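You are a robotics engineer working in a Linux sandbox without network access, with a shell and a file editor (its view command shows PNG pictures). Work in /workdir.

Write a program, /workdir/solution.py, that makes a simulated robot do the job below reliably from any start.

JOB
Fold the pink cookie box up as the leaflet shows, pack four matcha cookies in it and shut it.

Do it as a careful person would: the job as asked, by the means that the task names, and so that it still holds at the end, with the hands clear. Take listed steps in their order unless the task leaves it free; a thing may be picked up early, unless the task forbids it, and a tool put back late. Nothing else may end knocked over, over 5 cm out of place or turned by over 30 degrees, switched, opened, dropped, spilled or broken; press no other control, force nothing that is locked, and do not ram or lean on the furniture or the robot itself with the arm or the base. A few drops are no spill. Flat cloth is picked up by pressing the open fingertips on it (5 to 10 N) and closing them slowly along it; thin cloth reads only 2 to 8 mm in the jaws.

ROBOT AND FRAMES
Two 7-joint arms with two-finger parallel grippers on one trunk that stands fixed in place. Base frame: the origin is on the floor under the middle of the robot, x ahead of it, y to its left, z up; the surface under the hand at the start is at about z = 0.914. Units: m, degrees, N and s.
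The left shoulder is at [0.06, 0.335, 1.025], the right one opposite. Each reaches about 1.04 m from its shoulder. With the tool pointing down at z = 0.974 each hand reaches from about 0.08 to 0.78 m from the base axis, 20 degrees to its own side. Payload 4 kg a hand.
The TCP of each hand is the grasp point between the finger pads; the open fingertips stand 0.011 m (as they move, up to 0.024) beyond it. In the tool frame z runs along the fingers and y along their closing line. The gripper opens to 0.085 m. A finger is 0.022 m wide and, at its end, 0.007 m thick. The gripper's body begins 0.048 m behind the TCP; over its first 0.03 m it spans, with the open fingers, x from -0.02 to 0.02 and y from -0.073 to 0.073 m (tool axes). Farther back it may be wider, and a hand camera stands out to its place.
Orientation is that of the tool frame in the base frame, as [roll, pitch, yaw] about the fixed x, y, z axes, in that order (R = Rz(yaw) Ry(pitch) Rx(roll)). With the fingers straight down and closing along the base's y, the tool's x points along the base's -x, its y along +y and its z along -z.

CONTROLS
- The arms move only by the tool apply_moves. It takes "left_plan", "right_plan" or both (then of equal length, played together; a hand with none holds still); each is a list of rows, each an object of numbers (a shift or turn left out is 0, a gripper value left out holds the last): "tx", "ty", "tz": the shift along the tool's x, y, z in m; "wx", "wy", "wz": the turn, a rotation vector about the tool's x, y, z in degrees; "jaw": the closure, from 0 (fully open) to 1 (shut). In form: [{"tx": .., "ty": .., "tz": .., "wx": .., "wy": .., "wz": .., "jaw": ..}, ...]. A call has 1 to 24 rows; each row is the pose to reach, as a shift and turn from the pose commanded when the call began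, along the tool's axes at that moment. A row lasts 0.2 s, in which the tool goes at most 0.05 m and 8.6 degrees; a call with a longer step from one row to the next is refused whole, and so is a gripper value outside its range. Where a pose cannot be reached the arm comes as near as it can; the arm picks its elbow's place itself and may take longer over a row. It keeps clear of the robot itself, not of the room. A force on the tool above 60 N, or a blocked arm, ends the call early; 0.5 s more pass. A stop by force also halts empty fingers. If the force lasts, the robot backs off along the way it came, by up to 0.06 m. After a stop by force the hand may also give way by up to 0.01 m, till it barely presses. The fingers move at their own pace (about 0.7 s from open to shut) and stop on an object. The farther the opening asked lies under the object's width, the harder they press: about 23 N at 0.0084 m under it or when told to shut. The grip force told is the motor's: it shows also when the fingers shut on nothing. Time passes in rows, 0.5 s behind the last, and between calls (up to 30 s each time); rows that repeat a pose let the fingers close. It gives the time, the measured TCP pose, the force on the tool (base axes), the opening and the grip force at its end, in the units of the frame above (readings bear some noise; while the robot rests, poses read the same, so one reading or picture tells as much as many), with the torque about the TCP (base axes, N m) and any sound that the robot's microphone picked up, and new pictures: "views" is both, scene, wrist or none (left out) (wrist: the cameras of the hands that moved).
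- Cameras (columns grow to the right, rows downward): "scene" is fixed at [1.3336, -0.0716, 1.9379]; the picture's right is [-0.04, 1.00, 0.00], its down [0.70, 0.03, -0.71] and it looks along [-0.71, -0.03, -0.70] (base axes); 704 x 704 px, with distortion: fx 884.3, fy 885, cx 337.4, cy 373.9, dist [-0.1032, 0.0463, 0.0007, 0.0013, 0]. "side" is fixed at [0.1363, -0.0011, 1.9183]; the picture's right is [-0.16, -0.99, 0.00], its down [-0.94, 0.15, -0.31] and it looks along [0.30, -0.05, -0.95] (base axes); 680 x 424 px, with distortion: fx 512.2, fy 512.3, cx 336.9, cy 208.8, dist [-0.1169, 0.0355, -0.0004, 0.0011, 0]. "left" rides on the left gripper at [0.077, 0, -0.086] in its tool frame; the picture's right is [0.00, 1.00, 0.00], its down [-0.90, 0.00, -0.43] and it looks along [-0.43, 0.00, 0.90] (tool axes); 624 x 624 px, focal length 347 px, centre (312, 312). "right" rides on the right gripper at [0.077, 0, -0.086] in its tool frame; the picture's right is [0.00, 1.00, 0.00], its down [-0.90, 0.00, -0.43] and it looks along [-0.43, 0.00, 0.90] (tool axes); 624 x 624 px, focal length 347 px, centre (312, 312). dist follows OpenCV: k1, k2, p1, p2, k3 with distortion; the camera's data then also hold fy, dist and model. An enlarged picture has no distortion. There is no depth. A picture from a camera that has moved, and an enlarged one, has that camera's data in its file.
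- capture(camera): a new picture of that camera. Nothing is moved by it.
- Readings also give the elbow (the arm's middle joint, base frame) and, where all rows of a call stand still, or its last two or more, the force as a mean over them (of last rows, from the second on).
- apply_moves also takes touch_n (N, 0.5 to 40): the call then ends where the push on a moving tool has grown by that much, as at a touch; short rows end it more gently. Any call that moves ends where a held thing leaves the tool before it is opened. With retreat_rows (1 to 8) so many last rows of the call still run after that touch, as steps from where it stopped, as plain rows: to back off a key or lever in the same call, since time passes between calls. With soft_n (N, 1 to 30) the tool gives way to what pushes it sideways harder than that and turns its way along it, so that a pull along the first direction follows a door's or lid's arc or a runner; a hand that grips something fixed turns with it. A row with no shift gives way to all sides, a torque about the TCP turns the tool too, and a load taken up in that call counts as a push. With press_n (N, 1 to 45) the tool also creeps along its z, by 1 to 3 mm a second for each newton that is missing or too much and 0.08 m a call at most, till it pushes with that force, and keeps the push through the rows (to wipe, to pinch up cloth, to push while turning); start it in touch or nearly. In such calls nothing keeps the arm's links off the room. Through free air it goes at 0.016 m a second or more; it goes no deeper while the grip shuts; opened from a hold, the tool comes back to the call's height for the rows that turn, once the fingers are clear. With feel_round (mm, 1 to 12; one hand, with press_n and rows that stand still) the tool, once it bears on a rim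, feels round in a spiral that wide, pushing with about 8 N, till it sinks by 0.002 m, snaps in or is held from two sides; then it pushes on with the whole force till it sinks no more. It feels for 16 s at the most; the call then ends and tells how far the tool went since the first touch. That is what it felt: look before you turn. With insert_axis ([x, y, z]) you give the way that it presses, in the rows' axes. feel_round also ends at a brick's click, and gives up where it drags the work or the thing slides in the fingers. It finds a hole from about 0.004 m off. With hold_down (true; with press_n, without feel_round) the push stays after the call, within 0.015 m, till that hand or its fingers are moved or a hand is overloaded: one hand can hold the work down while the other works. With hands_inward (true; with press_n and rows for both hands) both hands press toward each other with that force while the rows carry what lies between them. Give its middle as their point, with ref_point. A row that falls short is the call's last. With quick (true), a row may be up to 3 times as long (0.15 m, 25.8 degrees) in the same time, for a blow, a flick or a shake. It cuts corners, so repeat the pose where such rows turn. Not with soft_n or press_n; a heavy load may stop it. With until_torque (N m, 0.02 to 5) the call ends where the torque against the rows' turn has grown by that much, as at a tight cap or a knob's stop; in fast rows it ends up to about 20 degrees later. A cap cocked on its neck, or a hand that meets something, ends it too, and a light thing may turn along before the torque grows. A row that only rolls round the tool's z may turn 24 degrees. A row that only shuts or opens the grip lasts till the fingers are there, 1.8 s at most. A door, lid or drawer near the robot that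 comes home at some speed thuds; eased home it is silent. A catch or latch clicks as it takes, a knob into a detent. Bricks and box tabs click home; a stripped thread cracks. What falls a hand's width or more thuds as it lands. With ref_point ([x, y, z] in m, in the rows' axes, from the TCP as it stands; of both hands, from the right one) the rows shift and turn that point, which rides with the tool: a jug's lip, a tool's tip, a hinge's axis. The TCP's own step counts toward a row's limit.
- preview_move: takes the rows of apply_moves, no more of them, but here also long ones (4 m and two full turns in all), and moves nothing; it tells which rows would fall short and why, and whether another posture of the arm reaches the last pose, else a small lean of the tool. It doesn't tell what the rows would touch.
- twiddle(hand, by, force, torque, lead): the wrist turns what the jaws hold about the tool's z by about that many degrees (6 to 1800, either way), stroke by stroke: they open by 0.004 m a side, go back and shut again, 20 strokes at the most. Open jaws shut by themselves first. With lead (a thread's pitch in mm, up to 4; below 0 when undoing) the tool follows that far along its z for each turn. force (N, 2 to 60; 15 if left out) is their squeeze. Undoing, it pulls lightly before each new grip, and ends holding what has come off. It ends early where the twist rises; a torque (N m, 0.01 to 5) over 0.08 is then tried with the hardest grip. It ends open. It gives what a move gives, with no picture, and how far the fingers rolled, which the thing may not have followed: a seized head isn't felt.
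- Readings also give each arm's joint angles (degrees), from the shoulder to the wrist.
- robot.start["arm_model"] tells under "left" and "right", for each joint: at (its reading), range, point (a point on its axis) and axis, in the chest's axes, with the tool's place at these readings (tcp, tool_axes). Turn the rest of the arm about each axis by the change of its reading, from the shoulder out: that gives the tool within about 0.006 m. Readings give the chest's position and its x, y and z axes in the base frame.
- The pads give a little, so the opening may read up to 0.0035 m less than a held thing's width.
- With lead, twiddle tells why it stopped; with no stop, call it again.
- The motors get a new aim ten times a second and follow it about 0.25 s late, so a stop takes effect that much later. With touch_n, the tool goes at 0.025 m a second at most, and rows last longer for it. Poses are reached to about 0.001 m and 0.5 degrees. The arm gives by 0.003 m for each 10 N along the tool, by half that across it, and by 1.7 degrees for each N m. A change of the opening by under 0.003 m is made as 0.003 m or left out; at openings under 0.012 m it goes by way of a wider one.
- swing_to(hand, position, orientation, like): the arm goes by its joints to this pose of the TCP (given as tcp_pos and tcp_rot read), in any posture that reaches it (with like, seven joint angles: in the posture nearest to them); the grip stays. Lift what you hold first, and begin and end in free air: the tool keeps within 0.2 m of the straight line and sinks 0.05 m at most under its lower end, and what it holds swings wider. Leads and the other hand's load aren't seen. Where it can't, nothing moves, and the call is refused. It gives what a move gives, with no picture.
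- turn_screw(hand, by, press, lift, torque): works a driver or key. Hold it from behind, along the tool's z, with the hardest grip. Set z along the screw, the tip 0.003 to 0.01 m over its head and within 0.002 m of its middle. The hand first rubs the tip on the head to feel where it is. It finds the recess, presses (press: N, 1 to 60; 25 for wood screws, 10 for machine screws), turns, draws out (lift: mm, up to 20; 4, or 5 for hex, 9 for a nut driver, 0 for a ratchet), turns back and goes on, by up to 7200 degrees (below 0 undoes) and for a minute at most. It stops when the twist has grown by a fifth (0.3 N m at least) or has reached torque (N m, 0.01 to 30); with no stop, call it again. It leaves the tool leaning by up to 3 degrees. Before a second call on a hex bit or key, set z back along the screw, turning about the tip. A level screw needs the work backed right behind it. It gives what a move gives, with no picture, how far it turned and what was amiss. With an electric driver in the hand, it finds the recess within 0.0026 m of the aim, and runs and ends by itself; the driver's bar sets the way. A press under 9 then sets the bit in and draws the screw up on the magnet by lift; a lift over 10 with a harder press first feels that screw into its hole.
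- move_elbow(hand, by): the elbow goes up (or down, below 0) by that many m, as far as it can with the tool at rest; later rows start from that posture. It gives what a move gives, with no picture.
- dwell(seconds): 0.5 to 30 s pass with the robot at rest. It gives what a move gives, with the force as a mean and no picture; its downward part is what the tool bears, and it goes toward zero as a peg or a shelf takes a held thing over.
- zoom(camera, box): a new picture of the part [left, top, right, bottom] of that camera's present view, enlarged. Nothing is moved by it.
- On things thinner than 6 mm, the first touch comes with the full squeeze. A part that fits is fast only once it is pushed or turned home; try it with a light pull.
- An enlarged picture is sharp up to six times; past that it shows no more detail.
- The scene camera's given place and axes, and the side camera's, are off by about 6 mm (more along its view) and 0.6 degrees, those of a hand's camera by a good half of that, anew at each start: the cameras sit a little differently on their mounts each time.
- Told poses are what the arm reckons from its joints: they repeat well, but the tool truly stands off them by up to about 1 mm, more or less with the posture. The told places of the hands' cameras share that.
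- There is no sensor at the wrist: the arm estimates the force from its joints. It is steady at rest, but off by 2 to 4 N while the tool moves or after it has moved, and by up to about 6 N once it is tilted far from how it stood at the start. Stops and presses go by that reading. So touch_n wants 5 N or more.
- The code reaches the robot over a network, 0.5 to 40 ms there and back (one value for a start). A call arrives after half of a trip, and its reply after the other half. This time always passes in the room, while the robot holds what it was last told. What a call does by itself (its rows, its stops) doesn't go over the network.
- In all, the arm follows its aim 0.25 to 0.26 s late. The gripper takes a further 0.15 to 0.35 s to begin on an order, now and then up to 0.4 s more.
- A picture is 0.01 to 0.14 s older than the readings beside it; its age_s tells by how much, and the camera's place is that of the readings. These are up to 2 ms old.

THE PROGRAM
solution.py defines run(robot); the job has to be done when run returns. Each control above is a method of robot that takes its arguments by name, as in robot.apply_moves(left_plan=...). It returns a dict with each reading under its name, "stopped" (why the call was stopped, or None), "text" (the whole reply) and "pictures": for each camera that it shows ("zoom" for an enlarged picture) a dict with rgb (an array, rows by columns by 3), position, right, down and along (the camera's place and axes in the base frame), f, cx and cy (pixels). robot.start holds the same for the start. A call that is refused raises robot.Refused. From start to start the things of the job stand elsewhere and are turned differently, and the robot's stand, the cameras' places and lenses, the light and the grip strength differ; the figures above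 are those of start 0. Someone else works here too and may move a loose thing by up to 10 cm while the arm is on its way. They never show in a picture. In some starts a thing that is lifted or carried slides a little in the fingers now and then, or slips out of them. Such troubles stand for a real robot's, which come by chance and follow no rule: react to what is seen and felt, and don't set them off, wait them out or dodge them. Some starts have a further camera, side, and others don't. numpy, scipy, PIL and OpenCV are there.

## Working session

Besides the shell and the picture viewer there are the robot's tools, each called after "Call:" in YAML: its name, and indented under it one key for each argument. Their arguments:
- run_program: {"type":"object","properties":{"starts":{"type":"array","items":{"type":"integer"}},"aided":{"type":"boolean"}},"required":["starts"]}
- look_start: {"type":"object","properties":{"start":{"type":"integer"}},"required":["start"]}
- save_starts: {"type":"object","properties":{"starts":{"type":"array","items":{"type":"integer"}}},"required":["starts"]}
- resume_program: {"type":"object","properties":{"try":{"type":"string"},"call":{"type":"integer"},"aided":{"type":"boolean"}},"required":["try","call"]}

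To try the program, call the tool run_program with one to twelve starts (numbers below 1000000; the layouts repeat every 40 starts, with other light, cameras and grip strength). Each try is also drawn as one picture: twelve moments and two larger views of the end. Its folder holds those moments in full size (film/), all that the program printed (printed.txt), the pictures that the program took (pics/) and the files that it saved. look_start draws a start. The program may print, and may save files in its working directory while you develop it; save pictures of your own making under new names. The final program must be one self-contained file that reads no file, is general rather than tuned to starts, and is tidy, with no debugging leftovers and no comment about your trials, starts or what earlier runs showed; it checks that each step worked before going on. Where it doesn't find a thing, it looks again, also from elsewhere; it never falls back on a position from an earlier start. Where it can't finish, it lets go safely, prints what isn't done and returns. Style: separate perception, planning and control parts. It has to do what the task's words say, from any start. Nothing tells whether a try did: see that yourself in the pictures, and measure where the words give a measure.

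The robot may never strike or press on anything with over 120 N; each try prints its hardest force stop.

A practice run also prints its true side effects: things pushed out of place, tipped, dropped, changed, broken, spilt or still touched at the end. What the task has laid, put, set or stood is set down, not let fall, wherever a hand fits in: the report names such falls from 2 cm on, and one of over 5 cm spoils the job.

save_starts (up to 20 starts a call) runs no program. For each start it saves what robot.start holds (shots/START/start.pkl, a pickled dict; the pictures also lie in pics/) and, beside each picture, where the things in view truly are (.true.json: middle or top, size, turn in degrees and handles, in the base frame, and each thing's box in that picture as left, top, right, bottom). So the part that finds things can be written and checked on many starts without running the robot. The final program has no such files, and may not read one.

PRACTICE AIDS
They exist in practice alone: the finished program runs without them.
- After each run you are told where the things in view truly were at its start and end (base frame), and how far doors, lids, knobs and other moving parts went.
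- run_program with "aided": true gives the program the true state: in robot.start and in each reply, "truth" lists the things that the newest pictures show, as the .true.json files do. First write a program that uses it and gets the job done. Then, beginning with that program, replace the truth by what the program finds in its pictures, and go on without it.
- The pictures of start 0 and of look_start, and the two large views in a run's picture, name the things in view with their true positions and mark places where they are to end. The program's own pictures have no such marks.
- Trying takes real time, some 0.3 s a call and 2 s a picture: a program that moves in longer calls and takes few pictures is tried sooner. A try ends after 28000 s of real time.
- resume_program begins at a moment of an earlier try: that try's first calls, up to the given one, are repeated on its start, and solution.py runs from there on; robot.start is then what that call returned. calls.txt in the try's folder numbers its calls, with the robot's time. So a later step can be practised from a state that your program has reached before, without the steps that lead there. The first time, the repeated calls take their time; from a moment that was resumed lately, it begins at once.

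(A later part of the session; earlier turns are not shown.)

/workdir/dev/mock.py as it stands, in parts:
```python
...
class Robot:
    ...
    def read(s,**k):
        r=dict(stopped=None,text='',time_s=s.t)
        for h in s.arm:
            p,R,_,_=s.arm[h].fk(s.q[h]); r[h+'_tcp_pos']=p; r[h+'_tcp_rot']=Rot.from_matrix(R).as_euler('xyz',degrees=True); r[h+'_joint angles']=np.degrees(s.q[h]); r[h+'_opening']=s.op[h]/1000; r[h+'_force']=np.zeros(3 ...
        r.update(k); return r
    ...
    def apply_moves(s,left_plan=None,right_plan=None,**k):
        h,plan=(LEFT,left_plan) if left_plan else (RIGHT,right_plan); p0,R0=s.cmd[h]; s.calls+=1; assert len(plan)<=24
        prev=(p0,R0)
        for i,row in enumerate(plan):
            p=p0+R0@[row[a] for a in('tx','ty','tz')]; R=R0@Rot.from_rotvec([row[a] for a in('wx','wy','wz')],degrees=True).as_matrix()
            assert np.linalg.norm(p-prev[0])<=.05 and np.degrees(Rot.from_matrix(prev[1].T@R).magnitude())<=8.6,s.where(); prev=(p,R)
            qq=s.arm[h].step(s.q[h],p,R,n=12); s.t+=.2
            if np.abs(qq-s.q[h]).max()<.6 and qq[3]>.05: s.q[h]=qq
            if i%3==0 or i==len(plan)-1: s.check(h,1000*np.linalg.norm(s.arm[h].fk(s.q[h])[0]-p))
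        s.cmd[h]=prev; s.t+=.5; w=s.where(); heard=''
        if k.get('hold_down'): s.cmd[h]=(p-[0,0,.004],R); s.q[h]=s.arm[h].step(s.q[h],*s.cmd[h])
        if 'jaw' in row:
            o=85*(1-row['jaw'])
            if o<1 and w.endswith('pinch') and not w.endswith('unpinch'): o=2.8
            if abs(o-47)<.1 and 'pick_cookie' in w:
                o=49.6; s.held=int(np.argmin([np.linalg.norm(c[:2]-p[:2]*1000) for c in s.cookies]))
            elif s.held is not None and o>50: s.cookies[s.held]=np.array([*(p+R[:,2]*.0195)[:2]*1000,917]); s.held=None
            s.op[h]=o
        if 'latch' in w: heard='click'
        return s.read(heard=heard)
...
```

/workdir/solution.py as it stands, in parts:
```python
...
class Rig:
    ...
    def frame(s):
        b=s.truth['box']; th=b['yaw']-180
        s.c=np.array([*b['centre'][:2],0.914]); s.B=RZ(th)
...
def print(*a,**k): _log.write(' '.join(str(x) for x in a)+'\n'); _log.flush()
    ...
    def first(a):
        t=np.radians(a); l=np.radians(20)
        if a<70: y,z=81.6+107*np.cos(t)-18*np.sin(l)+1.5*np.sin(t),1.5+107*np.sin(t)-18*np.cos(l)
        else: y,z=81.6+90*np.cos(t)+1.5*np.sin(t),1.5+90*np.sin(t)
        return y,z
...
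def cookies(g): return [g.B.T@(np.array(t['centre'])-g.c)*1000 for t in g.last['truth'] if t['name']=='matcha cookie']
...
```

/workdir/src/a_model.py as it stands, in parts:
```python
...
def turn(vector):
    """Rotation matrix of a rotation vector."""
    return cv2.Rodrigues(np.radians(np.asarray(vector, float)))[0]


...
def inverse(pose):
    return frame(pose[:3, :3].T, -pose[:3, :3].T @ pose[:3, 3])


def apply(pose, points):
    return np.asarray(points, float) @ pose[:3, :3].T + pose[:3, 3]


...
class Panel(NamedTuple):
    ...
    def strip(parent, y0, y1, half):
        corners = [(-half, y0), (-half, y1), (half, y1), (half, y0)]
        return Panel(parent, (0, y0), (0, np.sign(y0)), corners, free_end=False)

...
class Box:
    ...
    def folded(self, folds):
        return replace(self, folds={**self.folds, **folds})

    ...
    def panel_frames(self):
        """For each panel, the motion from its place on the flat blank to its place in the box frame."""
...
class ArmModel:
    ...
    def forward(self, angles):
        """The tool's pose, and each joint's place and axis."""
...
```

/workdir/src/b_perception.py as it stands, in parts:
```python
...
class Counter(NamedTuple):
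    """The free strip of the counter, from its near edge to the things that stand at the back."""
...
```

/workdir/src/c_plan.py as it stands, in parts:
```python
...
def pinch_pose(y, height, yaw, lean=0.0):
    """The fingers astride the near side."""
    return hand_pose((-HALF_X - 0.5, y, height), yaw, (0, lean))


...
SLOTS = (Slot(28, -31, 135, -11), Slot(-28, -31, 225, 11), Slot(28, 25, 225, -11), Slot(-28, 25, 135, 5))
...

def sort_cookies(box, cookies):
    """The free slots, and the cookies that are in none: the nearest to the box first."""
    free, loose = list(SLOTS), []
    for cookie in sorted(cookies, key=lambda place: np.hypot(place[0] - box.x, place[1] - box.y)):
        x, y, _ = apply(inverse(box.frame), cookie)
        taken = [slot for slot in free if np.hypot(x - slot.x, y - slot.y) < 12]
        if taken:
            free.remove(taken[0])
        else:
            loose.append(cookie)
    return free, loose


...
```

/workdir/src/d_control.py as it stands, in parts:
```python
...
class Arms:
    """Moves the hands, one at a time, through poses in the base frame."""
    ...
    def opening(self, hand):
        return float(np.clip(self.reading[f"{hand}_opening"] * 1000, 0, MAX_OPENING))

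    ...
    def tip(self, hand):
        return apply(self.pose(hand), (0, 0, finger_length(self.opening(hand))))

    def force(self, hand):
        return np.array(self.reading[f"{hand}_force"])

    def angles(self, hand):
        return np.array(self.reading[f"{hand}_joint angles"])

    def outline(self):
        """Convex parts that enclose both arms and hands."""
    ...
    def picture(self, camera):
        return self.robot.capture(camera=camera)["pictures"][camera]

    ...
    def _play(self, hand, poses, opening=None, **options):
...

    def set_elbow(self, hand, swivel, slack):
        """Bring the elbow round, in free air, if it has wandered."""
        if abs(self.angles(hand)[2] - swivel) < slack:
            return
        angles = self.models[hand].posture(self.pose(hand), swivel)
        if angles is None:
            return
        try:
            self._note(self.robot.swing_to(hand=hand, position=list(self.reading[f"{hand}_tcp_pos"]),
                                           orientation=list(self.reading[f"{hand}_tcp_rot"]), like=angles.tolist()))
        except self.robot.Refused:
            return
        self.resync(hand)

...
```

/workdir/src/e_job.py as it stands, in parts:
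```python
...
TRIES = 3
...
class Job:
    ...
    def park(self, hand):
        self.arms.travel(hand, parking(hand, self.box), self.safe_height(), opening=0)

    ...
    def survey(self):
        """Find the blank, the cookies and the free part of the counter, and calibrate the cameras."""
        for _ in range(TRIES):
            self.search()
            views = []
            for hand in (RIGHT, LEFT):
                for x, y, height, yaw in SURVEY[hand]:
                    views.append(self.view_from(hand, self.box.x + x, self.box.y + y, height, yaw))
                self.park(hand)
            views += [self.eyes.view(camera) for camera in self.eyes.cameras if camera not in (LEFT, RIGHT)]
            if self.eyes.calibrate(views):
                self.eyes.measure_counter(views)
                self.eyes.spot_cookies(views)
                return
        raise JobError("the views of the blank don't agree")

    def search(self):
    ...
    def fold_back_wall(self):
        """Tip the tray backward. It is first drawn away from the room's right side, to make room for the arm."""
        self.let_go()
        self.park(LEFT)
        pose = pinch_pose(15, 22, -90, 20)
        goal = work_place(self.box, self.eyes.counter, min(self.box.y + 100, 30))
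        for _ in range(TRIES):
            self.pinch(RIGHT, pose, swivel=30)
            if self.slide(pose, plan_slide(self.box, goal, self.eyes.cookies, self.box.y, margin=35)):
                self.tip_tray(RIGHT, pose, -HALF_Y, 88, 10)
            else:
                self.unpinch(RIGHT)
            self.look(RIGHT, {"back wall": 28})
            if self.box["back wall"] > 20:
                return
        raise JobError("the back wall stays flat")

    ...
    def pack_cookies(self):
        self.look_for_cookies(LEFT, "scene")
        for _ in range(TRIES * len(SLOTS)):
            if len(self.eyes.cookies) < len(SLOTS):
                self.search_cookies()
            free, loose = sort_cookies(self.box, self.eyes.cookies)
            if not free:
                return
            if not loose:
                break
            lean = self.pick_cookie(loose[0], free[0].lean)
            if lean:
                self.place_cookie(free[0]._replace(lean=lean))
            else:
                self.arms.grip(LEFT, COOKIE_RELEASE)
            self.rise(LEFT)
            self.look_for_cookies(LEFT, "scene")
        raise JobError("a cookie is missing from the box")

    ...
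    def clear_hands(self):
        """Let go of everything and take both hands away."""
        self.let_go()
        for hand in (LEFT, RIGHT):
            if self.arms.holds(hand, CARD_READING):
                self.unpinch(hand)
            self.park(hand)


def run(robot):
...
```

```bash
cd /workdir; df -h . | tail -1; python3 - <<'E'
def sub(p,pairs):
    s=open(p).read()
    for a,b in pairs:
        assert a in s,(p,a)
        s=s.replace(a,b)
    open(p,'w').write(s)
open('ed2.py','w').write('''def sub(p,pairs):
    s=open(p).read()
    for a,b in pairs:
        assert a in s,(p,a)
        s=s.replace(a,b)
    open(p,'w').write(s)
def between(p,a,b,new):
    s=open(p).read(); i=s.index(a); j=s.index(b,i) if b else len(s)
    open(p,'w').write(s[:i]+new+s[j:])
''')
sub('src/d_control.py',[('''    def set_elbow(''','''    def centre_wrist(self, hand):
        """Roll the tool till the last joint is in the middle of its range."""
        axis = self.models[hand].forward(self.angles(hand))[2][6] @ self.aim[hand][:3, :3]
        roll = -self.angles(hand)[6] * np.sign(axis[2])
        self._play(hand, [self.aim[hand] @ frame(turn((0, 0, a))) for a in np.linspace(0, roll, 12)[1:]], 0)

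    def set_elbow(''')])
sub('src/e_job.py',[('''        for _ in range(TRIES):
            self.search()
''','''        for hand in (LEFT, RIGHT):
            self.arms.centre_wrist(hand)
            self.park(hand)
        for _ in range(TRIES):
            self.search()
'''),("pinch_pose(15, 22, -90, 20)","pinch_pose(10, 22, -90, 28)"),
("sort_cookies(self.box, self.eyes.cookies)","sort_cookies(self.arms.models[LEFT], self.box, self.eyes.cookies)")])
sub('src/c_plan.py',[('''def sort_cookies(box, cookies):
    """The free slots, and the cookies that are in none: the nearest to the box first."""
    free, loose = list(SLOTS), []
    for cookie in sorted(cookies, key=lambda place: np.hypot(place[0] - box.x, place[1] - box.y)):
''','''def sort_cookies(arm, box, cookies):
    """The free slots, and the cookies that are in none.

    Strays in the box come first, then the farthest: the first slot suits a wrist that leans far.
    """
    def rank(cookie):
        return np.abs(apply(inverse(box.frame), cookie)).max() < HALF_Y, np.linalg.norm(cookie - arm.points[0])

    free, loose = list(SLOTS), []
    for cookie in sorted(cookies, key=rank, reverse=True):
''')])
E
sed -i 's/assert np.linalg.norm(p-prev\[0\])<=.05 and np.degrees(Rot.from_matrix(prev\[1\].T@R).magnitude())<=8.6/assert np.linalg.norm(p-prev[0])<=.05 and np.degrees(Rot.from_matrix(prev[1].T@R).magnitude())<=(8.6 if abs(row["wx"])+abs(row["wy"])>1e-6 else 24)/' dev/mock.py
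cat > dev/hooks.py <<'E'


# ---------------- development hooks ----------------
import sys, pickle, time, traceback
_log = open('log.txt', 'w')
def log(*a): _log.write(' '.join(str(x) for x in a) + '\n'); _log.flush()
def short(n): return ''.join(w[0] for w in n.split()) if ' ' in n else n
EDGES = {(445,-122):300,(653,-160):450,(612,-110):450,(488,-47):350,(518,-110):350,(512,-203):350,(480,-193):350,(417,-109):300,(527,-97):350,(465,-210):250,(591,-133):450,(479,-3):300,(483,-129):250,(503,-89):350,(635,-144):400,(606,-231):400,(530,-106):400,(535,-112):300,(496,-177):300,(535,-197):350}
PIVOT = {'near side':(-76.5,0),'far side':(76.5,0),'back wall':(0,-81.6),'front wall':(0,81.6),'lid':(0,-131.6),'flap':(0,-284.6),'wall top':(0,131.6),'inner wall':(0,138.2)}
def tname(n):
    n = n.replace('pink cookie box', '').strip().replace('right', 'near').replace('left', 'far').replace('lid wing', 'wing').replace('lid flap', 'flap')
    return n or 'base'
def true_box(things, prior):
    T = {tname(t['name']): t for t in things if 'pink' in t['name']}
    folds = {n: float(t['now']) for n, t in T.items() if 'now' in t}
    box = (prior or Box(0, 0, 0)).folded(folds)
    if 'base' in T and box.tipped and 'back wall' not in folds: box = box.folded({'back wall': T['base']['tilt']})
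    F = box.panel_frames(); A = []; B = []
    for n, t in T.items():
        if n in PIVOT and n not in ('flap', 'inner wall', 'wall top') or n == 'flap' and box['lid'] < 8 and 'lid' in folds and 'back wall' in folds:
            A.append(apply(F[n], (*PIVOT[n], 1.5))[:2]); B.append(np.array(t['pivot'][:2]) * 1000)
        if n == 'base': A.append(apply(F[n], (0, 0, 1.5))[:2]); B.append(np.array(t['centre'][:2]) * 1000)
    if not A: return None, folds
    A = np.array(A); B = np.array(B); a = A - A.mean(0); b = B - B.mean(0)
    yaws = [np.degrees(np.arctan2(*(-np.array(T[n]['axis'][:2]))[::-1])) for n in ('back wall', 'lid', 'flap') if n in T and False]
    y0 = T['base']['yaw'] % 360 - 180 if 'base' in T else box.yaw
    w = (a * a).sum(); yaw = np.degrees(np.arctan2((a[:, 0] * b[:, 1] - a[:, 1] * b[:, 0]).sum(), (a * b).sum())) if w > 1 else y0
    yaw = (yaw * w + y0 * 3000) / (w + 3000)
    o = B.mean(0) - turn((0, 0, yaw))[:2, :2] @ A.mean(0)
    return replace(box, x=o[0], y=o[1], yaw=yaw), folds
def where():
    f = sys._getframe(); names = []
    while f:
        if isinstance(f.f_locals.get('self'), Job) and f.f_code.co_name not in ('go', 'look', '<genexpr>'): names.append(f.f_code.co_name)
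        f = f.f_back
    return '/'.join(names[::-1][-2:])
def describe(box, names=None):
    return '(%.1f %.1f %.1f) ' % (box.x, box.y, box.yaw) + ' '.join('%s=%.0f' % (short(n), v) for n, v in box.folds.items() if (n in names if names is not None else abs(v) > .5))
_note0 = Arms._note
def _note(self, reply):
    _note0(self, reply)
    extra = [l[:150] for l in reply['text'].split('\n') if 'out of reach' in l or 'stopped' in l or 'short' in l]
    if extra or reply.get('heard'): log('   !', '%.0f' % reply['time_s'], where(), reply.get('heard') or '', *extra)
    f = max(np.linalg.norm(reply[h + '_force']) for h in (LEFT, RIGHT))
    _trace.write(repr((round(reply['time_s'], 1), where(), [(np.round(self.tip(h), 1).tolist(), np.round(self.force(h), 1).tolist(), round(self.opening(h), 1), np.round(self.angles(h)).astype(int).tolist()) for h in (LEFT, RIGHT)])) + '\n'); _trace.flush()
Arms._note = _note; _trace = open('trace.txt', 'w')
_picture0 = Arms.picture
def _picture(self, camera):
    r = self.robot.capture(camera=camera); p = r['pictures'][camera]
    p['truth'] = r.get('truth') or []; p['name'] = camera; p['outline'] = self.outline(); p['serial'] = _picture.n = getattr(_picture, 'n', 0) + 1
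    p['reading'] = {k: v for k, v in self.reading.items() if k.startswith(('left_', 'right_', 'time'))}
    pickle.dump({**p, 'rgb': cv2.imencode('.png', np.asarray(p['rgb']))[1]}, _pics); _pics.flush()
    return p
Arms.picture = _picture; _pics = open('pictures.pkl', 'wb'); _looks = open('looks.pkl', 'wb')
def record(kind, eyes, pictures, prior, extra=None):
    pickle.dump(dict(kind=kind, where=where(), serials=[p['serial'] for p in pictures], prior=prior and vars(prior), result=eyes.box and vars(eyes.box), extra=extra, t=eyes.arms.reading['time_s']), _looks); _looks.flush()
def things_of(pictures): return [t for p in pictures for t in p['truth']]
E
cat > dev/oracle.py <<'E'
class Eyes(Eyes):
    def view(self, camera): return self.arms.picture(camera)
    def find_blank(self, views):
        self.box = true_box(things_of(views), None)[0]; record('find', self, views, None)
        if not hasattr(self, 'first'): self.first = self.box
        return self.box is not None
    def calibrate(self, views):
        prior = self.box; self.box = true_box(things_of(views), prior)[0]; record('calibrate', self, views, prior); log('survey', describe(self.box)); return True
    def measure_counter(self, views):
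        e = min(EDGES.items(), key=lambda kv: np.hypot(kv[0][0] - self.first.x, kv[0][1] - self.first.y))[1]; self.counter = Counter(e, e + 370)
    def spot_cookies(self, views):
        for t in things_of(views):
            if t['name'] == 'matcha cookie':
                c = np.array([*t['centre'][:2], t['foot_top_z'][0]]) * 1000
                self.cookies = [o for o in self.cookies if np.linalg.norm(o - c) > 40] + [c]
        self.cookies = self.cookies[-4:]
        record('cookies', self, views, self.box, [c.tolist() for c in self.cookies]); log('cookies', where(), [np.round(apply(inverse(self.box.frame), c)).astype(int).tolist() for c in self.cookies])
    def track(self, views, unsure):
        prior = self.box; box, folds = true_box(things_of(views), prior)
        if box is None or any(n not in folds for n in unsure) and len(views) < 3: return False
        self.box = box; record('track', self, views, prior, unsure)
        ch = [n for n in box.folds if n in unsure or abs(box[n] - prior[n]) > 2.5]
        log('%.0f' % self.arms.reading['time_s'], where(), describe(box, ch), *['%s?' % n for n in unsure if n not in folds]); return True
E
cat > build.sh <<'E'
#!/bin/bash
# build.sh final | dev | oracle [extra file]
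cd /workdir
case $1 in
 final) cat src/*.py > solution.py;;
 dev) cat src/*.py dev/hooks.py dev/watch.py $2 > solution.py;;
 oracle) cat src/*.py dev/hooks.py dev/oracle.py $2 > solution.py;;
esac
python3 -m py_compile solution.py && wc -l solution.py
E
chmod +x build.sh; export OMP_NUM_THREADS=1 OPENBLAS_NUM_THREADS=1; python3 dev/mock.py 9 10 11 15 17 1; ./build.sh oracle; python3 - <<'E'
import json,glob
print(sorted({x['name'] for f in glob.glob('/workdir/shots/0/pics/*.true.json') for x in json.load(open(f))['things']}))
E
```

```text
/dev/vda        252G  2.1G   80G   3% /
9 t=626 calls=226 pics=87 swings=20 (465,-210,-10) (400,-200,0) (400,-129,0)
      j7 8 r fold_back_wall/tip_tray
10 t=637 calls=226 pics=87 swings=24 (591,-133,-32) (545,-137,0) (545,-57,0)
11 t=630 calls=225 pics=87 swings=25 (479,-3,-11) (450,-3,0) (450,30,0)
      wall -13 r fold_flap_and_wings/park
15 t=641 calls=226 pics=87 swings=25 (606,-231,-18) (495,-205,0) (495,-125,0)
17 t=628 calls=225 pics=87 swings=21 (535,-112,-4) (450,-172,0) (450,-111,0)
      wall 20 r fold_back_wall/tip_tray
1 t=645 calls=227 pics=87 swings=26 (653,-160,-20) (545,-100,0) (545,-19,0)
1317 solution.py
['matcha cookie', 'pink cookie box', 'pink cookie box back wall', 'pink cookie box front wall', 'pink cookie box inner wall', 'pink cookie box inside', 'pink cookie box left back ear', 'pink cookie box left side', 'pink cookie box lid', 'pink cookie box right back ear', 'pink cookie box right front ear', 'pink cookie box right lid wing', 'pink cookie box right side']
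```

```bash
cd /workdir; python3 - <<'E'
import json,glob
print(sorted({x['name'] for f in glob.glob('/workdir/shots/*/pics/*.true.json') for x in json.load(open(f))['things']}))
E
```

```text
['matcha cookie', 'pink cookie box', 'pink cookie box back wall', 'pink cookie box front wall', 'pink cookie box inner wall', 'pink cookie box inside', 'pink cookie box left back ear', 'pink cookie box left front ear', 'pink cookie box left lid wing', 'pink cookie box left side', 'pink cookie box lid', 'pink cookie box lid flap', 'pink cookie box right back ear', 'pink cookie box right front ear', 'pink cookie box right lid wing', 'pink cookie box right side', 'pink cookie box wall top', 'white rose']
```

Call:
run_program:
  starts: [0,15]
  aided: true

```text
start 0: the program ran to its end; ended at 504 s after 262 calls; force stops 0; side effects: none; picture: runs/034_start0/film.png
truly, at the start (base frame, m): pink cookie box middle [0.445, -0.122, 0.915], turned -153.0 degrees; matcha cookie middle [0.443, 0.211, 0.923], turned -16.0 degrees; pink cookie box inside top [0.446, -0.124, 0.917], turned -153.0 degrees; matcha cookie middle [0.627, 0.112, 0.923], turned 112.0 degrees; matcha cookie middle [0.365, 0.103, 0.923], turned -78.0 degrees; matcha cookie middle [0.538, 0.09, 0.923], turned 72.0 degrees; pink cookie box right back ear middle [0.403, -0.263, 0.915], turned to 0.0 degrees (shut 90.0, open 0.0); pink cookie box right side middle [0.354, -0.168, 0.915], turned to -0.0 degrees (shut 90.0, open 0.0); pink cookie box back wall middle [0.493, -0.218, 0.915], turned to -0.0 degrees (shut 90.0, open 0.0); pink cookie box right lid wing middle [0.459, -0.352, 0.915], turned to 0.0 degrees (shut 90.0, open 0.0); pink cookie box lid middle [0.539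, -0.308, 0.915], turned to 0.0 degrees (shut 90.0, open 0.0); pink cookie box right front ear middle [0.306, -0.072, 0.915], turned to -0.0 degrees (shut 90.0, open 0.0); pink cookie box left back ear middle [0.584, -0.171, 0.915], turned to 0.0 degrees (shut 90.0, open 0.0); pink cookie box left side middle [0.536, -0.076, 0.915], turned to -0.0 degrees (shut 90.0, open 0.0); pink cookie box front wall middle [0.397, -0.027, 0.915], turned to -0.0 degrees (shut 90.0, open 0.0); pink cookie box inner wall middle [0.372, 0.023, 0.915], turned to 0.0 degrees (shut 90.0, open 0.0)
truly, at the end (base frame, m): pink cookie box middle [0.451, -0.127, 0.915], turned -180.0 degrees; matcha cookie middle [0.443, 0.211, 0.923], turned -16.0 degrees; pink cookie box inside top [0.451, -0.129, 0.917], turned -180.0 degrees; matcha cookie middle [0.627, 0.112, 0.923], turned 112.0 degrees; matcha cookie middle [0.365, 0.103, 0.923], turned -78.0 degrees; matcha cookie middle [0.542, 0.098, 0.923], turned 65.0 degrees; pink cookie box right lid wing middle [0.361, -0.34, 0.916], turned to 0.1 degrees (shut 90.0, open 0.0); pink cookie box right back ear middle [0.403, -0.205, 0.941], turned to 92.6 degrees (shut 90.0, open 0.0); pink cookie box lid middle [0.452, -0.336, 0.916], turned to -0.1 degrees (shut 90.0, open 0.0); pink cookie box right side middle [0.374, -0.128, 0.941], turned to 89.4 degrees (shut 90.0, open 0.0); pink cookie box back wall middle [0.452, -0.234, 0.916], turned to 0.1 degrees (shut 90.0, open 0.0); pink cookie box lid flap middle [0.453, -0.433, 0.916], turned to 0.0 degrees (shut 90.0, open 0.0); pink cookie box left back ear middle [0.501, -0.205, 0.941], turned to 91.2 degrees (shut 90.0, open 0.0); pink cookie box left lid wing middle [0.544, -0.338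, 0.916], turned to 0.2 degrees (shut 90.0, open 0.0); pink cookie box right front ear middle [0.403, -0.049, 0.941], turned to 88.9 degrees (shut 90.0, open 0.0); pink cookie box inner wall middle [0.451, -0.038, 0.975], turned to 37.4 degrees (shut 90.0, open 0.0)
truly, parts that move: pink cookie box right back ear turns from 90 (shut) to 0 (open) degrees: 0 at the start, -38 to 159 on the way, 92.6 at the end; pink cookie box right side turns from 90 (shut) to 0 (open) degrees: -0 at the start, -0 to 149 on the way, 89.4 at the end; pink cookie box back wall turns from 90 (shut) to 0 (open) degrees: -0 at the start, -2.2 to 2 on the way, 0.1 at the end; pink cookie box right lid wing turns from 90 (shut) to 0 (open) degrees: 0 at the start, 0 to 0.1 on the way, 0.1 at the end; pink cookie box lid turns from 90 (shut) to 0 (open) degrees: 0 at the start, -0.2 to 0.1 on the way, -0.1 at the end; pink cookie box right front ear turns from 90 (shut) to 0 (open) degrees: -0 at the start, -38 to 152.8 on the way, 88.9 at the end; pink cookie box left back ear turns from 90 (shut) to 0 (open) degrees: 0 at the start, -27.9 to 157 on the way, 91.2 at the end; pink cookie box left side turns from 90 (shut) to 0 (open) degrees: -0 at the start, -0 to 146.6 on the way, 87.9 at the end
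Stopped: the front wall doesn't lock. Not done: folding the front wall, folding the back wall, folding the flap and wings, packing the cookies, shutting the lid.

start 15: the program ran to its end; ended at 476 s after 250 calls; force stops 0; side effects: none; picture: runs/034_start15/film.png
truly, at the start (base frame, m): pink cookie box middle [0.606, -0.231, 0.915], turned 162.0 degrees; matcha cookie middle [0.626, 0.022, 0.923], turned 50.0 degrees; pink cookie box inside top [0.606, -0.233, 0.917], turned 162.0 degrees; matcha cookie middle [0.516, 0.02, 0.923], turned -45.0 degrees; matcha cookie middle [0.588, 0.106, 0.923], turned -74.0 degrees; matcha cookie middle [0.711, 0.007, 0.923], turned 139.0 degrees; pink cookie box right back ear middle [0.477, -0.301, 0.915], turned to 0.0 degrees (shut 90.0, open 0.0); pink cookie box right front ear middle [0.542, -0.098, 0.915], turned to -0.0 degrees (shut 90.0, open 0.0); pink cookie box right side middle [0.509, -0.2, 0.915], turned to -0.0 degrees (shut 90.0, open 0.0); pink cookie box right lid wing middle [0.455, -0.405, 0.915], turned to 0.0 degrees (shut 90.0, open 0.0); pink cookie box back wall middle [0.574, -0.333, 0.915], turned to -0.0 degrees (shut 90.0, open 0.0); pink cookie box inner wall middle [0.656, -0.076, 0.915], turned to 0.0 degrees (shut 90.0, open 0.0); pink cookie box wall top middle [0.647, -0.102, 0.915], turned to -0.0 degrees (shut 90.0, open 0.0); pink cookie box front wall middle [0.639, -0.129, 0.915], turned to -0.0 degrees (shut 90.0, open 0.0); pink cookie box lid middle [0.543, -0.429, 0.915], turned to 0.0 degrees (shut 90.0, open 0.0)
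truly, at the end (base frame, m): pink cookie box middle [0.498, -0.213, 0.915], turned 179.0 degrees; matcha cookie middle [0.626, 0.022, 0.923], turned 50.0 degrees; pink cookie box inside top [0.498, -0.215, 0.917], turned 179.0 degrees; matcha cookie middle [0.516, 0.02, 0.923], turned -45.0 degrees; matcha cookie middle [0.588, 0.106, 0.923], turned -74.0 degrees; matcha cookie middle [0.711, 0.007, 0.923], turned 139.0 degrees; pink cookie box right back ear middle [0.446, -0.289, 0.942], turned to 92.3 degrees (shut 90.0, open 0.0); pink cookie box right side middle [0.42, -0.211, 0.941], turned to 86.7 degrees (shut 90.0, open 0.0); pink cookie box right lid wing middle [0.402, -0.422, 0.916], turned to 0.0 degrees (shut 90.0, open 0.0); pink cookie box back wall middle [0.495, -0.32, 0.916], turned to 0.0 degrees (shut 90.0, open 0.0); pink cookie box lid middle [0.493, -0.421, 0.916], turned to -0.0 degrees (shut 90.0, open 0.0); pink cookie box right front ear middle [0.451, -0.133, 0.942], turned to 88.8 degrees (shut 90.0, open 0.0); pink cookie box left back ear middle [0.547, -0.292, 0.943], turned to 91.3 degrees (shut 90.0, open 0.0); pink cookie box lid flap middle [0.491, -0.518, 0.916], turned to 0.0 degrees (shut 90.0, open 0.0); pink cookie box inner wall middle [0.501, -0.097, 0.965], turned to 5.0 degrees (shut 90.0, open 0.0); pink cookie box left side middle [0.577, -0.215, 0.941], turned to 83.9 degrees (shut 90.0, open 0.0)
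truly, parts that move: pink cookie box right back ear turns from 90 (shut) to 0 (open) degrees: 0 at the start, -39.9 to 158.9 on the way, 92.3 at the end; pink cookie box right front ear turns from 90 (shut) to 0 (open) degrees: -0 at the start, -39.9 to 152.5 on the way, 88.8 at the end; pink cookie box right side turns from 90 (shut) to 0 (open) degrees: -0 at the start, -0 to 149.5 on the way, 86.7 at the end; pink cookie box right lid wing turns from 90 (shut) to 0 (open) degrees: 0 at the start, 0 to 0 on the way, 0 at the end; pink cookie box back wall turns from 90 (shut) to 0 (open) degrees: -0 at the start, -2 to 0.8 on the way, 0 at the end; pink cookie box inner wall turns from 90 (shut) to 0 (open) degrees: 0 at the start, -22.5 to 76.4 on the way, 5 at the end; pink cookie box wall top turns from 90 (shut) to 0 (open) degrees: -0 at the start, -0 to 146.3 on the way, 82.3 at the end; pink cookie box front wall turns from 90 (shut) to 0 (open) degrees: -0 at the start, -0 to 90.6 on the way, 23.8 at the end
Stopped: the front wall doesn't lock. Not done: folding the front wall, folding the back wall, folding the flap and wings, packing the cookies, shutting the lid.
```

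```bash
cd /workdir; cat runs/034_start0/log.txt | cut -c1-200; echo; cat runs/034_start15/log.txt | cut -c1-200
```

```text
survey (445.1 -122.3 26.9) 
cookies survey [[149, 298, 0], [268, 126, 0], [31, 237, 0], [179, 147, 0]]
61 hold/approach (445.0 -122.2 26.9) 
68 fold_by_edge/approach (445.4 -122.6 26.8) 
104 fold_sides/fold_by_edge (448.2 -123.8 27.3) nbe=0 ns=0 nfe=0
105 fold_by_edge/approach (448.2 -123.8 27.3) 
141 fold_sides/fold_by_edge (450.6 -124.0 28.1) nbe=-20 ns=89 nfe=-20
155 pinch/approach (448.5 -123.0 28.0) 
166 fold_sides/put_in_place (449.4 -127.1 0.2) 
172 hold/approach (449.4 -127.0 0.2) 
182 fold_by_edge/approach (449.8 -127.4 0.2) 
216 fold_sides/fold_by_edge (449.2 -129.2 -0.8) fbe=0 fs=27 ffe=0
217 fold_by_edge/approach (449.2 -129.2 -0.8) 
244 fold_sides/fold_by_edge (449.4 -129.6 -1.1) fbe=-13 fs=87 ffe=-13
245 fold_ear/approach (449.4 -129.6 -1.1) 
260 fold_ears/fold_ear (449.6 -129.6 -1.1) fbe=92 fs=82
262 fold_ear/approach (449.6 -129.6 -1.1) 
278 fold_ears/fold_ear (450.8 -129.6 -0.6) nbe=93 ns=82
279 hold/approach (450.8 -129.6 -0.6) 
290 fold_ear/approach (451.3 -129.6 -0.4) 
306 fold_ears/fold_ear (451.6 -129.6 -0.3) ffe=85
308 fold_ear/approach (451.6 -129.6 -0.3) 
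323 fold_ears/fold_ear (452.2 -129.4 -0.5) nfe=89
336 pinch/approach (452.2 -129.4 -0.5) 
354 fold_front_wall/crease_front_wall (451.4 -129.2 -0.2) ns=89 fw=19
356 pinch/approach (451.4 -129.2 -0.2) 
373 fold_front_wall/crease_front_wall (449.8 -127.8 0.0) fw=33
382 hold/approach (449.8 -127.8 0.0) 
388 roll_front_wall/approach (449.8 -127.8 0.0) 
   ! 406 fold_front_wall/roll_front_wall  stopped in row 5 (left hand): the held thing left the tool; the commanded pose is now the measured one
415 fold_front_wall/roll_front_wall (450.4 -127.4 0.3) fw=52 fs=88 wt=56 iw=37
417 roll_front_wall/approach (450.4 -127.4 0.3) 
   ! 452 roll_front_wall/rise  stopped in row 3 (left hand): the held thing left the tool; the commanded pose is now the measured one
453 fold_front_wall/roll_front_wall (451.2 -127.4 0.2) fw=52 wt=56 iw=37
455 roll_front_wall/approach (451.4 -127.4 0.3) 
   ! 491 roll_front_wall/rise  stopped in row 3 (left hand): the held thing left the tool; the commanded pose is now the measured one
491 fold_front_wall/roll_front_wall (451.6 -127.4 0.3) fw=52 wt=56 iw=37

survey (606.0 -230.9 -17.6) 
cookies survey [[-58, 247, 0], [-162, 212, 0], [-119, 316, 0], [28, 259, 0]]
62 hold/approach (606.0 -231.0 -17.7) 
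71 fold_by_edge/approach (606.2 -231.4 -17.7) 
107 fold_sides/fold_by_edge (610.0 -233.0 -17.3) nbe=0 ns=3 nfe=0
108 fold_by_edge/approach (610.0 -233.0 -17.3) 
143 fold_sides/fold_by_edge (611.2 -234.0 -16.8) nbe=-20 ns=89 nfe=-20
157 pinch/approach (609.0 -232.4 -16.3) 
170 fold_sides/put_in_place (495.6 -206.1 -0.2) 
177 hold/approach (495.6 -206.0 -0.2) 
185 fold_by_edge/approach (495.8 -206.4 -0.2) 
219 fold_sides/fold_by_edge (495.6 -208.4 -1.1) fbe=0 fs=3 ffe=0
220 fold_by_edge/approach (495.6 -208.4 -1.1) 
255 fold_sides/fold_by_edge (495.4 -209.4 -1.8) fbe=-11 fs=86 ffe=-11
257 fold_ear/approach (495.6 -209.4 -1.8) 
273 fold_ears/fold_ear (495.7 -209.6 -1.7) fbe=92 fs=80
276 fold_ear/approach (495.6 -209.6 -1.8) 
291 fold_ears/fold_ear (497.6 -209.4 -1.1) nbe=93 ns=82
294 hold/approach (497.6 -209.4 -1.1) 
304 fold_ear/approach (497.8 -209.4 -0.9) 
318 fold_ears/fold_ear (498.2 -209.4 -0.9) ffe=86
320 fold_ear/approach (498.4 -209.4 -1.1) 
335 fold_ears/fold_ear (498.8 -209.4 -0.9) nfe=89
346 pinch/approach (498.8 -209.6 -0.9) 
364 fold_front_wall/crease_front_wall (495.6 -209.4 -1.1) ns=90 fw=34
372 hold/approach (495.6 -209.4 -1.1) 
378 roll_front_wall/approach (496.0 -209.4 -0.9) 
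404 fold_front_wall/roll_front_wall (496.6 -209.2 -0.9) fw=52 fs=87 wt=55 iw=41
406 roll_front_wall/approach (496.6 -209.2 -0.9) 
432 fold_front_wall/roll_front_wall (497.4 -209.4 -1.1) fw=42 wt=62 iw=23
434 roll_front_wall/approach (497.4 -209.4 -1.1) 
   ! 457 fold_front_wall/roll_front_wall  stopped in row 3 (left hand): the held thing left the tool; the commanded pose is now the measured one
463 fold_front_wall/roll_front_wall (498.8 -213.4 -1.2) ns=87 fw=24 fs=84 wt=82 iw=5
```

```bash
cd /workdir; cat > tr.py <<'E'
import sys,glob,pickle,numpy as np
# tr.py run t0 t1 hand : tips in the box frame
d=glob.glob('runs/%s*'%sys.argv[1])[0]; t0,t1=float(sys.argv[2]),float(sys.argv[3]); hs=sys.argv[4] if len(sys.argv)>4 else 'lr'
L=[];f=open(d+'/looks.pkl','rb')
while True:
    try: L.append(pickle.load(f))
    except EOFError: break
for l in open(d+'/trace.txt'):
    t,w,H=eval(l)
    if not t0<=t<=t1: continue
    b=[x['result'] for x in L if x['t']<t and x['result']]; b=b[-1] if b else dict(x=0,y=0,yaw=0)
    a=np.radians(b['yaw']); R=np.array([[np.cos(a),np.sin(a),0],[-np.sin(a),np.cos(a),0],[0,0,1]])
    print('%.1f'%t,w.split('/')[-1],*['%s %s F%s o%.1f%s'%(h.upper(),' '.join('%.1f'%v for v in R@(np.array(p)-[b['x'],b['y'],914])),np.round(R@np.array(F)).astype(int).tolist(),o,' q%s'%q if 'q' in hs else '') for h,(p,F,o,q) in zip('lr',H) if h in hs])
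E
python3 tr.py 034_start0 60 142 lr; python3 tr.py 034_start0 380 416 l
```

```text
61.1 approach L -1.3 45.5 102.9 F[2, -1, 1] o0.0 R -267.7 -85.1 109.8 F[0, 0, 3] o0.0
63.2 hold L -0.1 45.3 8.1 F[0, 0, 0] o0.0 R -267.7 -85.3 109.9 F[0, 0, 3] o0.0
65.5 hold L -0.0 44.9 3.9 F[-2, 11, 30] o0.0 R -268.2 -84.8 110.5 F[0, 0, 3] o0.0
68.0 approach L 0.0 44.7 3.9 F[-2, 11, 30] o0.0 R -144.4 -9.7 101.5 F[-1, 0, 2] o0.0
69.8 fold_by_edge L -0.2 45.1 3.9 F[-2, 10, 30] o0.0 R -145.2 -10.2 4.6 F[2, 0, 3] o0.0
71.3 pick_up_edge L -0.1 44.9 3.9 F[-2, 10, 30] o0.0 R -137.5 -10.4 0.0 F[-5, 1, 6] o0.0
74.6 pick_up_edge L 0.8 44.2 3.8 F[-1, 8, 28] o0.0 R -119.2 -9.6 27.3 F[-1, 0, 1] o0.0
75.5 pick_up_edge L 0.7 44.1 3.8 F[-1, 8, 29] o0.0 R -150.6 -10.5 30.0 F[1, 1, 3] o0.0
76.6 pick_up_edge L 0.7 44.1 3.8 F[-1, 8, 29] o0.0 R -144.3 -10.0 2.6 F[2, 0, 3] o0.0
82.0 fold_by_edge L 1.0 43.5 3.9 F[-1, 7, 29] o0.0 R -52.7 -44.9 23.2 F[0, 1, 2] o0.0
82.8 fold_by_edge L 1.1 43.5 3.9 F[-1, 7, 29] o0.0 R -49.9 -44.2 18.4 F[0, 1, 3] o0.0
98.3 fold_by_edge L 1.0 42.9 3.8 F[-1, 6, 28] o0.0 R -50.1 -44.3 18.3 F[0, 1, 3] o0.0
102.8 fold_by_edge L 1.0 42.7 3.8 F[0, 6, 28] o0.0 R -112.0 -16.0 34.9 F[2, -1, 3] o0.0
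104.4 rise L 0.9 42.7 3.7 F[-1, 7, 30] o0.0 R -110.8 -16.6 101.5 F[0, 1, 2] o0.0
105.4 approach L -0.6 45.0 3.7 F[-1, 7, 30] o0.0 R -143.3 -10.4 101.1 F[2, -1, 2] o0.0
107.2 fold_by_edge L -0.6 44.9 3.7 F[-1, 6, 30] o0.0 R -144.9 -10.6 5.0 F[1, 0, 3] o0.0
109.1 pick_up_edge L -0.5 44.9 3.7 F[-1, 6, 30] o0.0 R -137.3 -9.8 0.0 F[-8, 0, 6] o0.0
112.4 pick_up_edge L 0.1 44.5 3.7 F[0, 6, 29] o0.0 R -130.7 -10.4 24.8 F[-8, -1, -1] o0.0
113.1 pick_up_edge L 0.1 44.4 3.7 F[-1, 6, 30] o0.0 R -145.8 -9.6 31.6 F[1, 0, 2] o0.0
114.2 pick_up_edge L 0.1 44.3 3.7 F[-1, 5, 30] o0.0 R -145.0 -10.1 2.7 F[2, 1, 3] o0.0
119.5 fold_by_edge L 0.6 44.0 3.8 F[0, 4, 29] o0.0 R -56.8 -43.9 27.1 F[-8, 2, 11] o0.0
120.2 fold_by_edge L 0.9 44.0 3.8 F[0, 4, 29] o0.0 R -54.6 -43.9 24.5 F[-11, 1, 17] o0.0
135.7 fold_by_edge L 1.0 43.5 3.8 F[1, 3, 28] o0.0 R -52.4 -44.1 22.6 F[-6, 0, 11] o0.0
140.2 fold_by_edge L 1.0 43.6 3.9 F[0, 4, 29] o0.0 R -112.5 -15.5 35.6 F[1, 0, 2] o0.0
141.1 rise L 1.0 43.6 3.9 F[1, 4, 29] o0.0 R -112.7 -15.9 102.3 F[0, 1, 1] o0.0
381.9 approach L -1.3 175.7 102.7 F[2, 0, -1] o0.0
384.2 hold L -1.3 175.7 102.7 F[2, 0, -1] o0.0
386.5 hold L -1.9 175.9 103.1 F[2, 0, -1] o0.0
388.2 approach L 0.1 196.5 102.5 F[2, -2, 0] o0.0
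389.5 roll_front_wall L -0.1 196.2 32.6 F[2, -2, 1] o0.0
392.4 roll_front_wall L 0.2 93.0 88.9 F[2, 0, 1] o0.0
393.5 roll_front_wall L 0.4 100.8 85.7 F[0, 1, 1] o17.6
394.6 roll_front_wall L 0.7 110.1 82.8 F[1, 0, 0] o35.5
395.7 roll_front_wall L -0.1 118.7 79.9 F[-1, 0, -2] o55.2
397.6 roll_front_wall L 0.8 97.7 76.0 F[2, 3, 1] o55.7
399.5 roll_front_wall L 1.1 81.1 64.8 F[1, 2, 3] o56.3
401.4 roll_front_wall L 1.3 73.7 45.8 F[2, 1, 4] o56.0
402.9 roll_front_wall L 0.0 62.4 38.4 F[-1, 2, 5] o43.2
404.2 roll_front_wall L -0.2 63.5 31.3 F[0, 1, 5] o40.3
406.0 roll_front_wall L 0.7 67.9 20.5 F[-1, 0, 0] o31.7
406.7 roll_front_wall L 0.7 68.2 19.9 F[0, 0, 5] o30.7
407.8 roll_front_wall L 0.5 71.3 16.5 F[0, -1, 3] o24.8
408.9 roll_front_wall L 0.7 73.1 16.5 F[2, -4, 2] o22.4
410.0 roll_front_wall L 0.5 73.6 16.5 F[2, -6, 2] o21.6
411.5 roll_front_wall L 0.5 74.0 16.6 F[2, -5, 2] o21.1
413.8 roll_front_wall L 0.1 73.5 17.9 F[-1, 0, 4] o30.7
414.9 rise L -0.2 79.3 102.4 F[1, 0, 1] o30.4
415.7 approach L -0.6 78.1 108.0 F[0, 0, -1] o30.4
```

```bash
cd /workdir; sed -n '1,5p;28,42p' runs/034_start0/calls.txt | cut -c1-150; grep -n -A1 -B1 ' 388\.\| 68\.' runs/034_start0/calls.txt | cut -c1-150; cat runs/019_start8/log.txt | head -2; python3 tr.py 034_start15 68 110 r;  python3 tr.py 034_start15 183 224 r; python3 tr.py 034_start0 180 219 r; python3 tr.py 034_start0 334 356 l
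```

```text
1 3.1 s apply_moves
2 7.3 s swing_to
3 9.4 s apply_moves
4 10.9 s swing_to
5 13.8 s apply_moves
28 51.1 s capture
29 53.9 s apply_moves
30 55.8 s swing_to
31 55.8 s capture
32 55.8 s capture
33 59.3 s apply_moves
34 61.1 s swing_to
35 61.1 s capture
36 63.2 s apply_moves
37 65.5 s apply_moves
38 68.0 s apply_moves
39 68.0 s capture
40 69.8 s apply_moves
41 71.3 s apply_moves
42 74.6 s apply_moves
37-37 65.5 s apply_moves
38:38 68.0 s apply_moves
39:39 68.0 s capture
40-40 69.8 s apply_moves
--
189-189 386.5 s apply_moves
190:190 388.2 s apply_moves
191:191 388.2 s capture
192-192 389.5 s apply_moves
['stopped', 'time_s', 'left_tcp_pos', 'left_tcp_rot', 'left_force', 'left_ft_torque', 'left_opening', 'left_grip_force', 'left_joint angles', 'left_elbow', 'right_tcp_pos', 'right_tcp_rot', 'right_force', 'right_still pressing with', 'right_ft_torque', 'right_opening', 'right_grip_force', 'right_joint angles', 'right_elbow', 'chest position', 'chest axes', 'taken']
shut t=247.6 L [-1.5 78.2 12.7] F[ 1.3 -8.1 -1.6] o9.9
70.8 approach R -144.3 -9.9 101.6 F[-1, 1, 1] o0.0
72.5 fold_by_edge R -144.5 -10.8 4.2 F[1, 0, 3] o0.0
74.2 pick_up_edge R -137.8 -9.6 -0.4 F[-4, 1, 5] o0.0
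77.6 pick_up_edge R -121.8 -9.8 27.2 F[-1, 1, 0] o0.0
78.5 pick_up_edge R -150.7 -10.0 30.3 F[0, 2, 0] o0.0
79.6 pick_up_edge R -144.8 -10.1 2.9 F[0, 0, 0] o0.0
84.9 fold_by_edge R -52.9 -45.0 21.8 F[0, 1, 0] o0.0
85.6 fold_by_edge R -50.8 -45.3 18.3 F[0, 1, 0] o0.0
101.1 fold_by_edge R -50.9 -45.3 18.5 F[0, 1, -1] o0.0
105.6 fold_by_edge R -112.4 -16.0 34.4 F[-1, 1, 2] o0.0
106.6 rise R -112.3 -15.6 101.3 F[-2, 2, 1] o0.0
107.6 approach R -144.2 -10.0 101.6 F[-1, 0, 0] o0.0
109.3 fold_by_edge R -144.5 -9.5 4.5 F[1, 0, 0] o0.0
184.9 approach R 144.8 -19.1 102.1 F[0, 2, 1] o0.0
186.6 fold_by_edge R 144.7 -20.0 4.7 F[0, 2, 1] o0.0
188.1 pick_up_edge R 136.8 -20.0 -0.2 F[2, 2, 1] o0.0
191.4 pick_up_edge R 119.3 -20.1 26.7 F[-2, 1, -1] o0.0
192.3 pick_up_edge R 150.3 -19.0 28.9 F[-1, 1, 1] o0.0
193.4 pick_up_edge R 144.7 -20.8 3.8 F[-1, 1, 2] o0.0
198.0 fold_by_edge R 50.0 -45.1 20.0 F[0, 2, 1] o0.0
213.5 fold_by_edge R 50.1 -45.4 20.0 F[0, 2, 1] o0.0
218.1 fold_by_edge R 112.9 -25.2 35.7 F[-1, 0, 1] o0.0
219.0 rise R 112.9 -25.2 102.0 F[0, 4, 0] o0.0
220.0 approach R 144.1 -21.0 101.8 F[-1, 0, 1] o0.0
221.8 fold_by_edge R 144.8 -19.6 5.4 F[0, 2, 0] o0.0
223.7 pick_up_edge R 137.3 -20.2 -0.4 F[2, 1, 2] o0.0
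180.1 approach R 144.2 -20.5 100.1 F[0, 0, 1] o0.0
182.3 approach R 144.4 -20.8 100.1 F[1, 1, 1] o0.0
183.8 fold_by_edge R 143.6 -19.8 4.7 F[0, 1, 1] o0.0
185.3 pick_up_edge R 137.3 -20.5 0.1 F[6, 1, 3] o0.0
188.6 pick_up_edge R 125.8 -19.5 27.0 F[1, 0, 1] o0.0
189.5 pick_up_edge R 149.7 -20.5 29.8 F[0, 1, 3] o0.0
190.6 pick_up_edge R 145.2 -20.0 3.1 F[0, 1, 4] o0.0
195.1 fold_by_edge R 51.5 -44.2 19.0 F[1, 0, 4] o0.0
210.7 fold_by_edge R 51.7 -44.4 19.2 F[1, 0, 4] o0.0
215.2 fold_by_edge R 112.7 -23.9 34.8 F[-1, 1, 3] o0.0
216.1 rise R 112.8 -24.7 101.6 F[1, 0, 1] o0.0
217.1 approach R 139.9 -19.8 101.2 F[-1, 1, 0] o0.0
218.6 fold_by_edge R 139.0 -20.3 12.0 F[1, 1, 2] o0.0
334.5 approach L -76.3 -10.4 102.2 F[0, 0, 1] o34.7
335.8 approach L -76.3 -10.1 102.0 F[0, 0, 0] o34.7
337.9 pinch L -76.6 -9.8 15.7 F[0, -1, 0] o34.7
340.0 pinch L -76.5 -9.8 14.8 F[0, -1, 0] o2.9
343.3 tip_tray L -77.6 62.1 90.6 F[1, -1, 1] o3.2
345.8 tip_tray L -77.5 62.0 90.8 F[1, -2, 1] o2.9
349.1 tip_tray L -76.5 -10.2 17.2 F[1, 1, 3] o3.2
351.5 unpinch L -76.5 -10.2 18.3 F[1, 0, 0] o34.7
353.0 unpinch L -76.7 -10.1 70.0 F[1, -2, -1] o34.7
353.7 rise L -77.2 -10.1 102.7 F[0, 0, 1] o34.7
354.6 park L -76.4 -9.7 102.4 F[1, 0, 1] o34.7
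355.6 approach L -76.4 -9.7 102.5 F[1, 0, 1] o34.7
```

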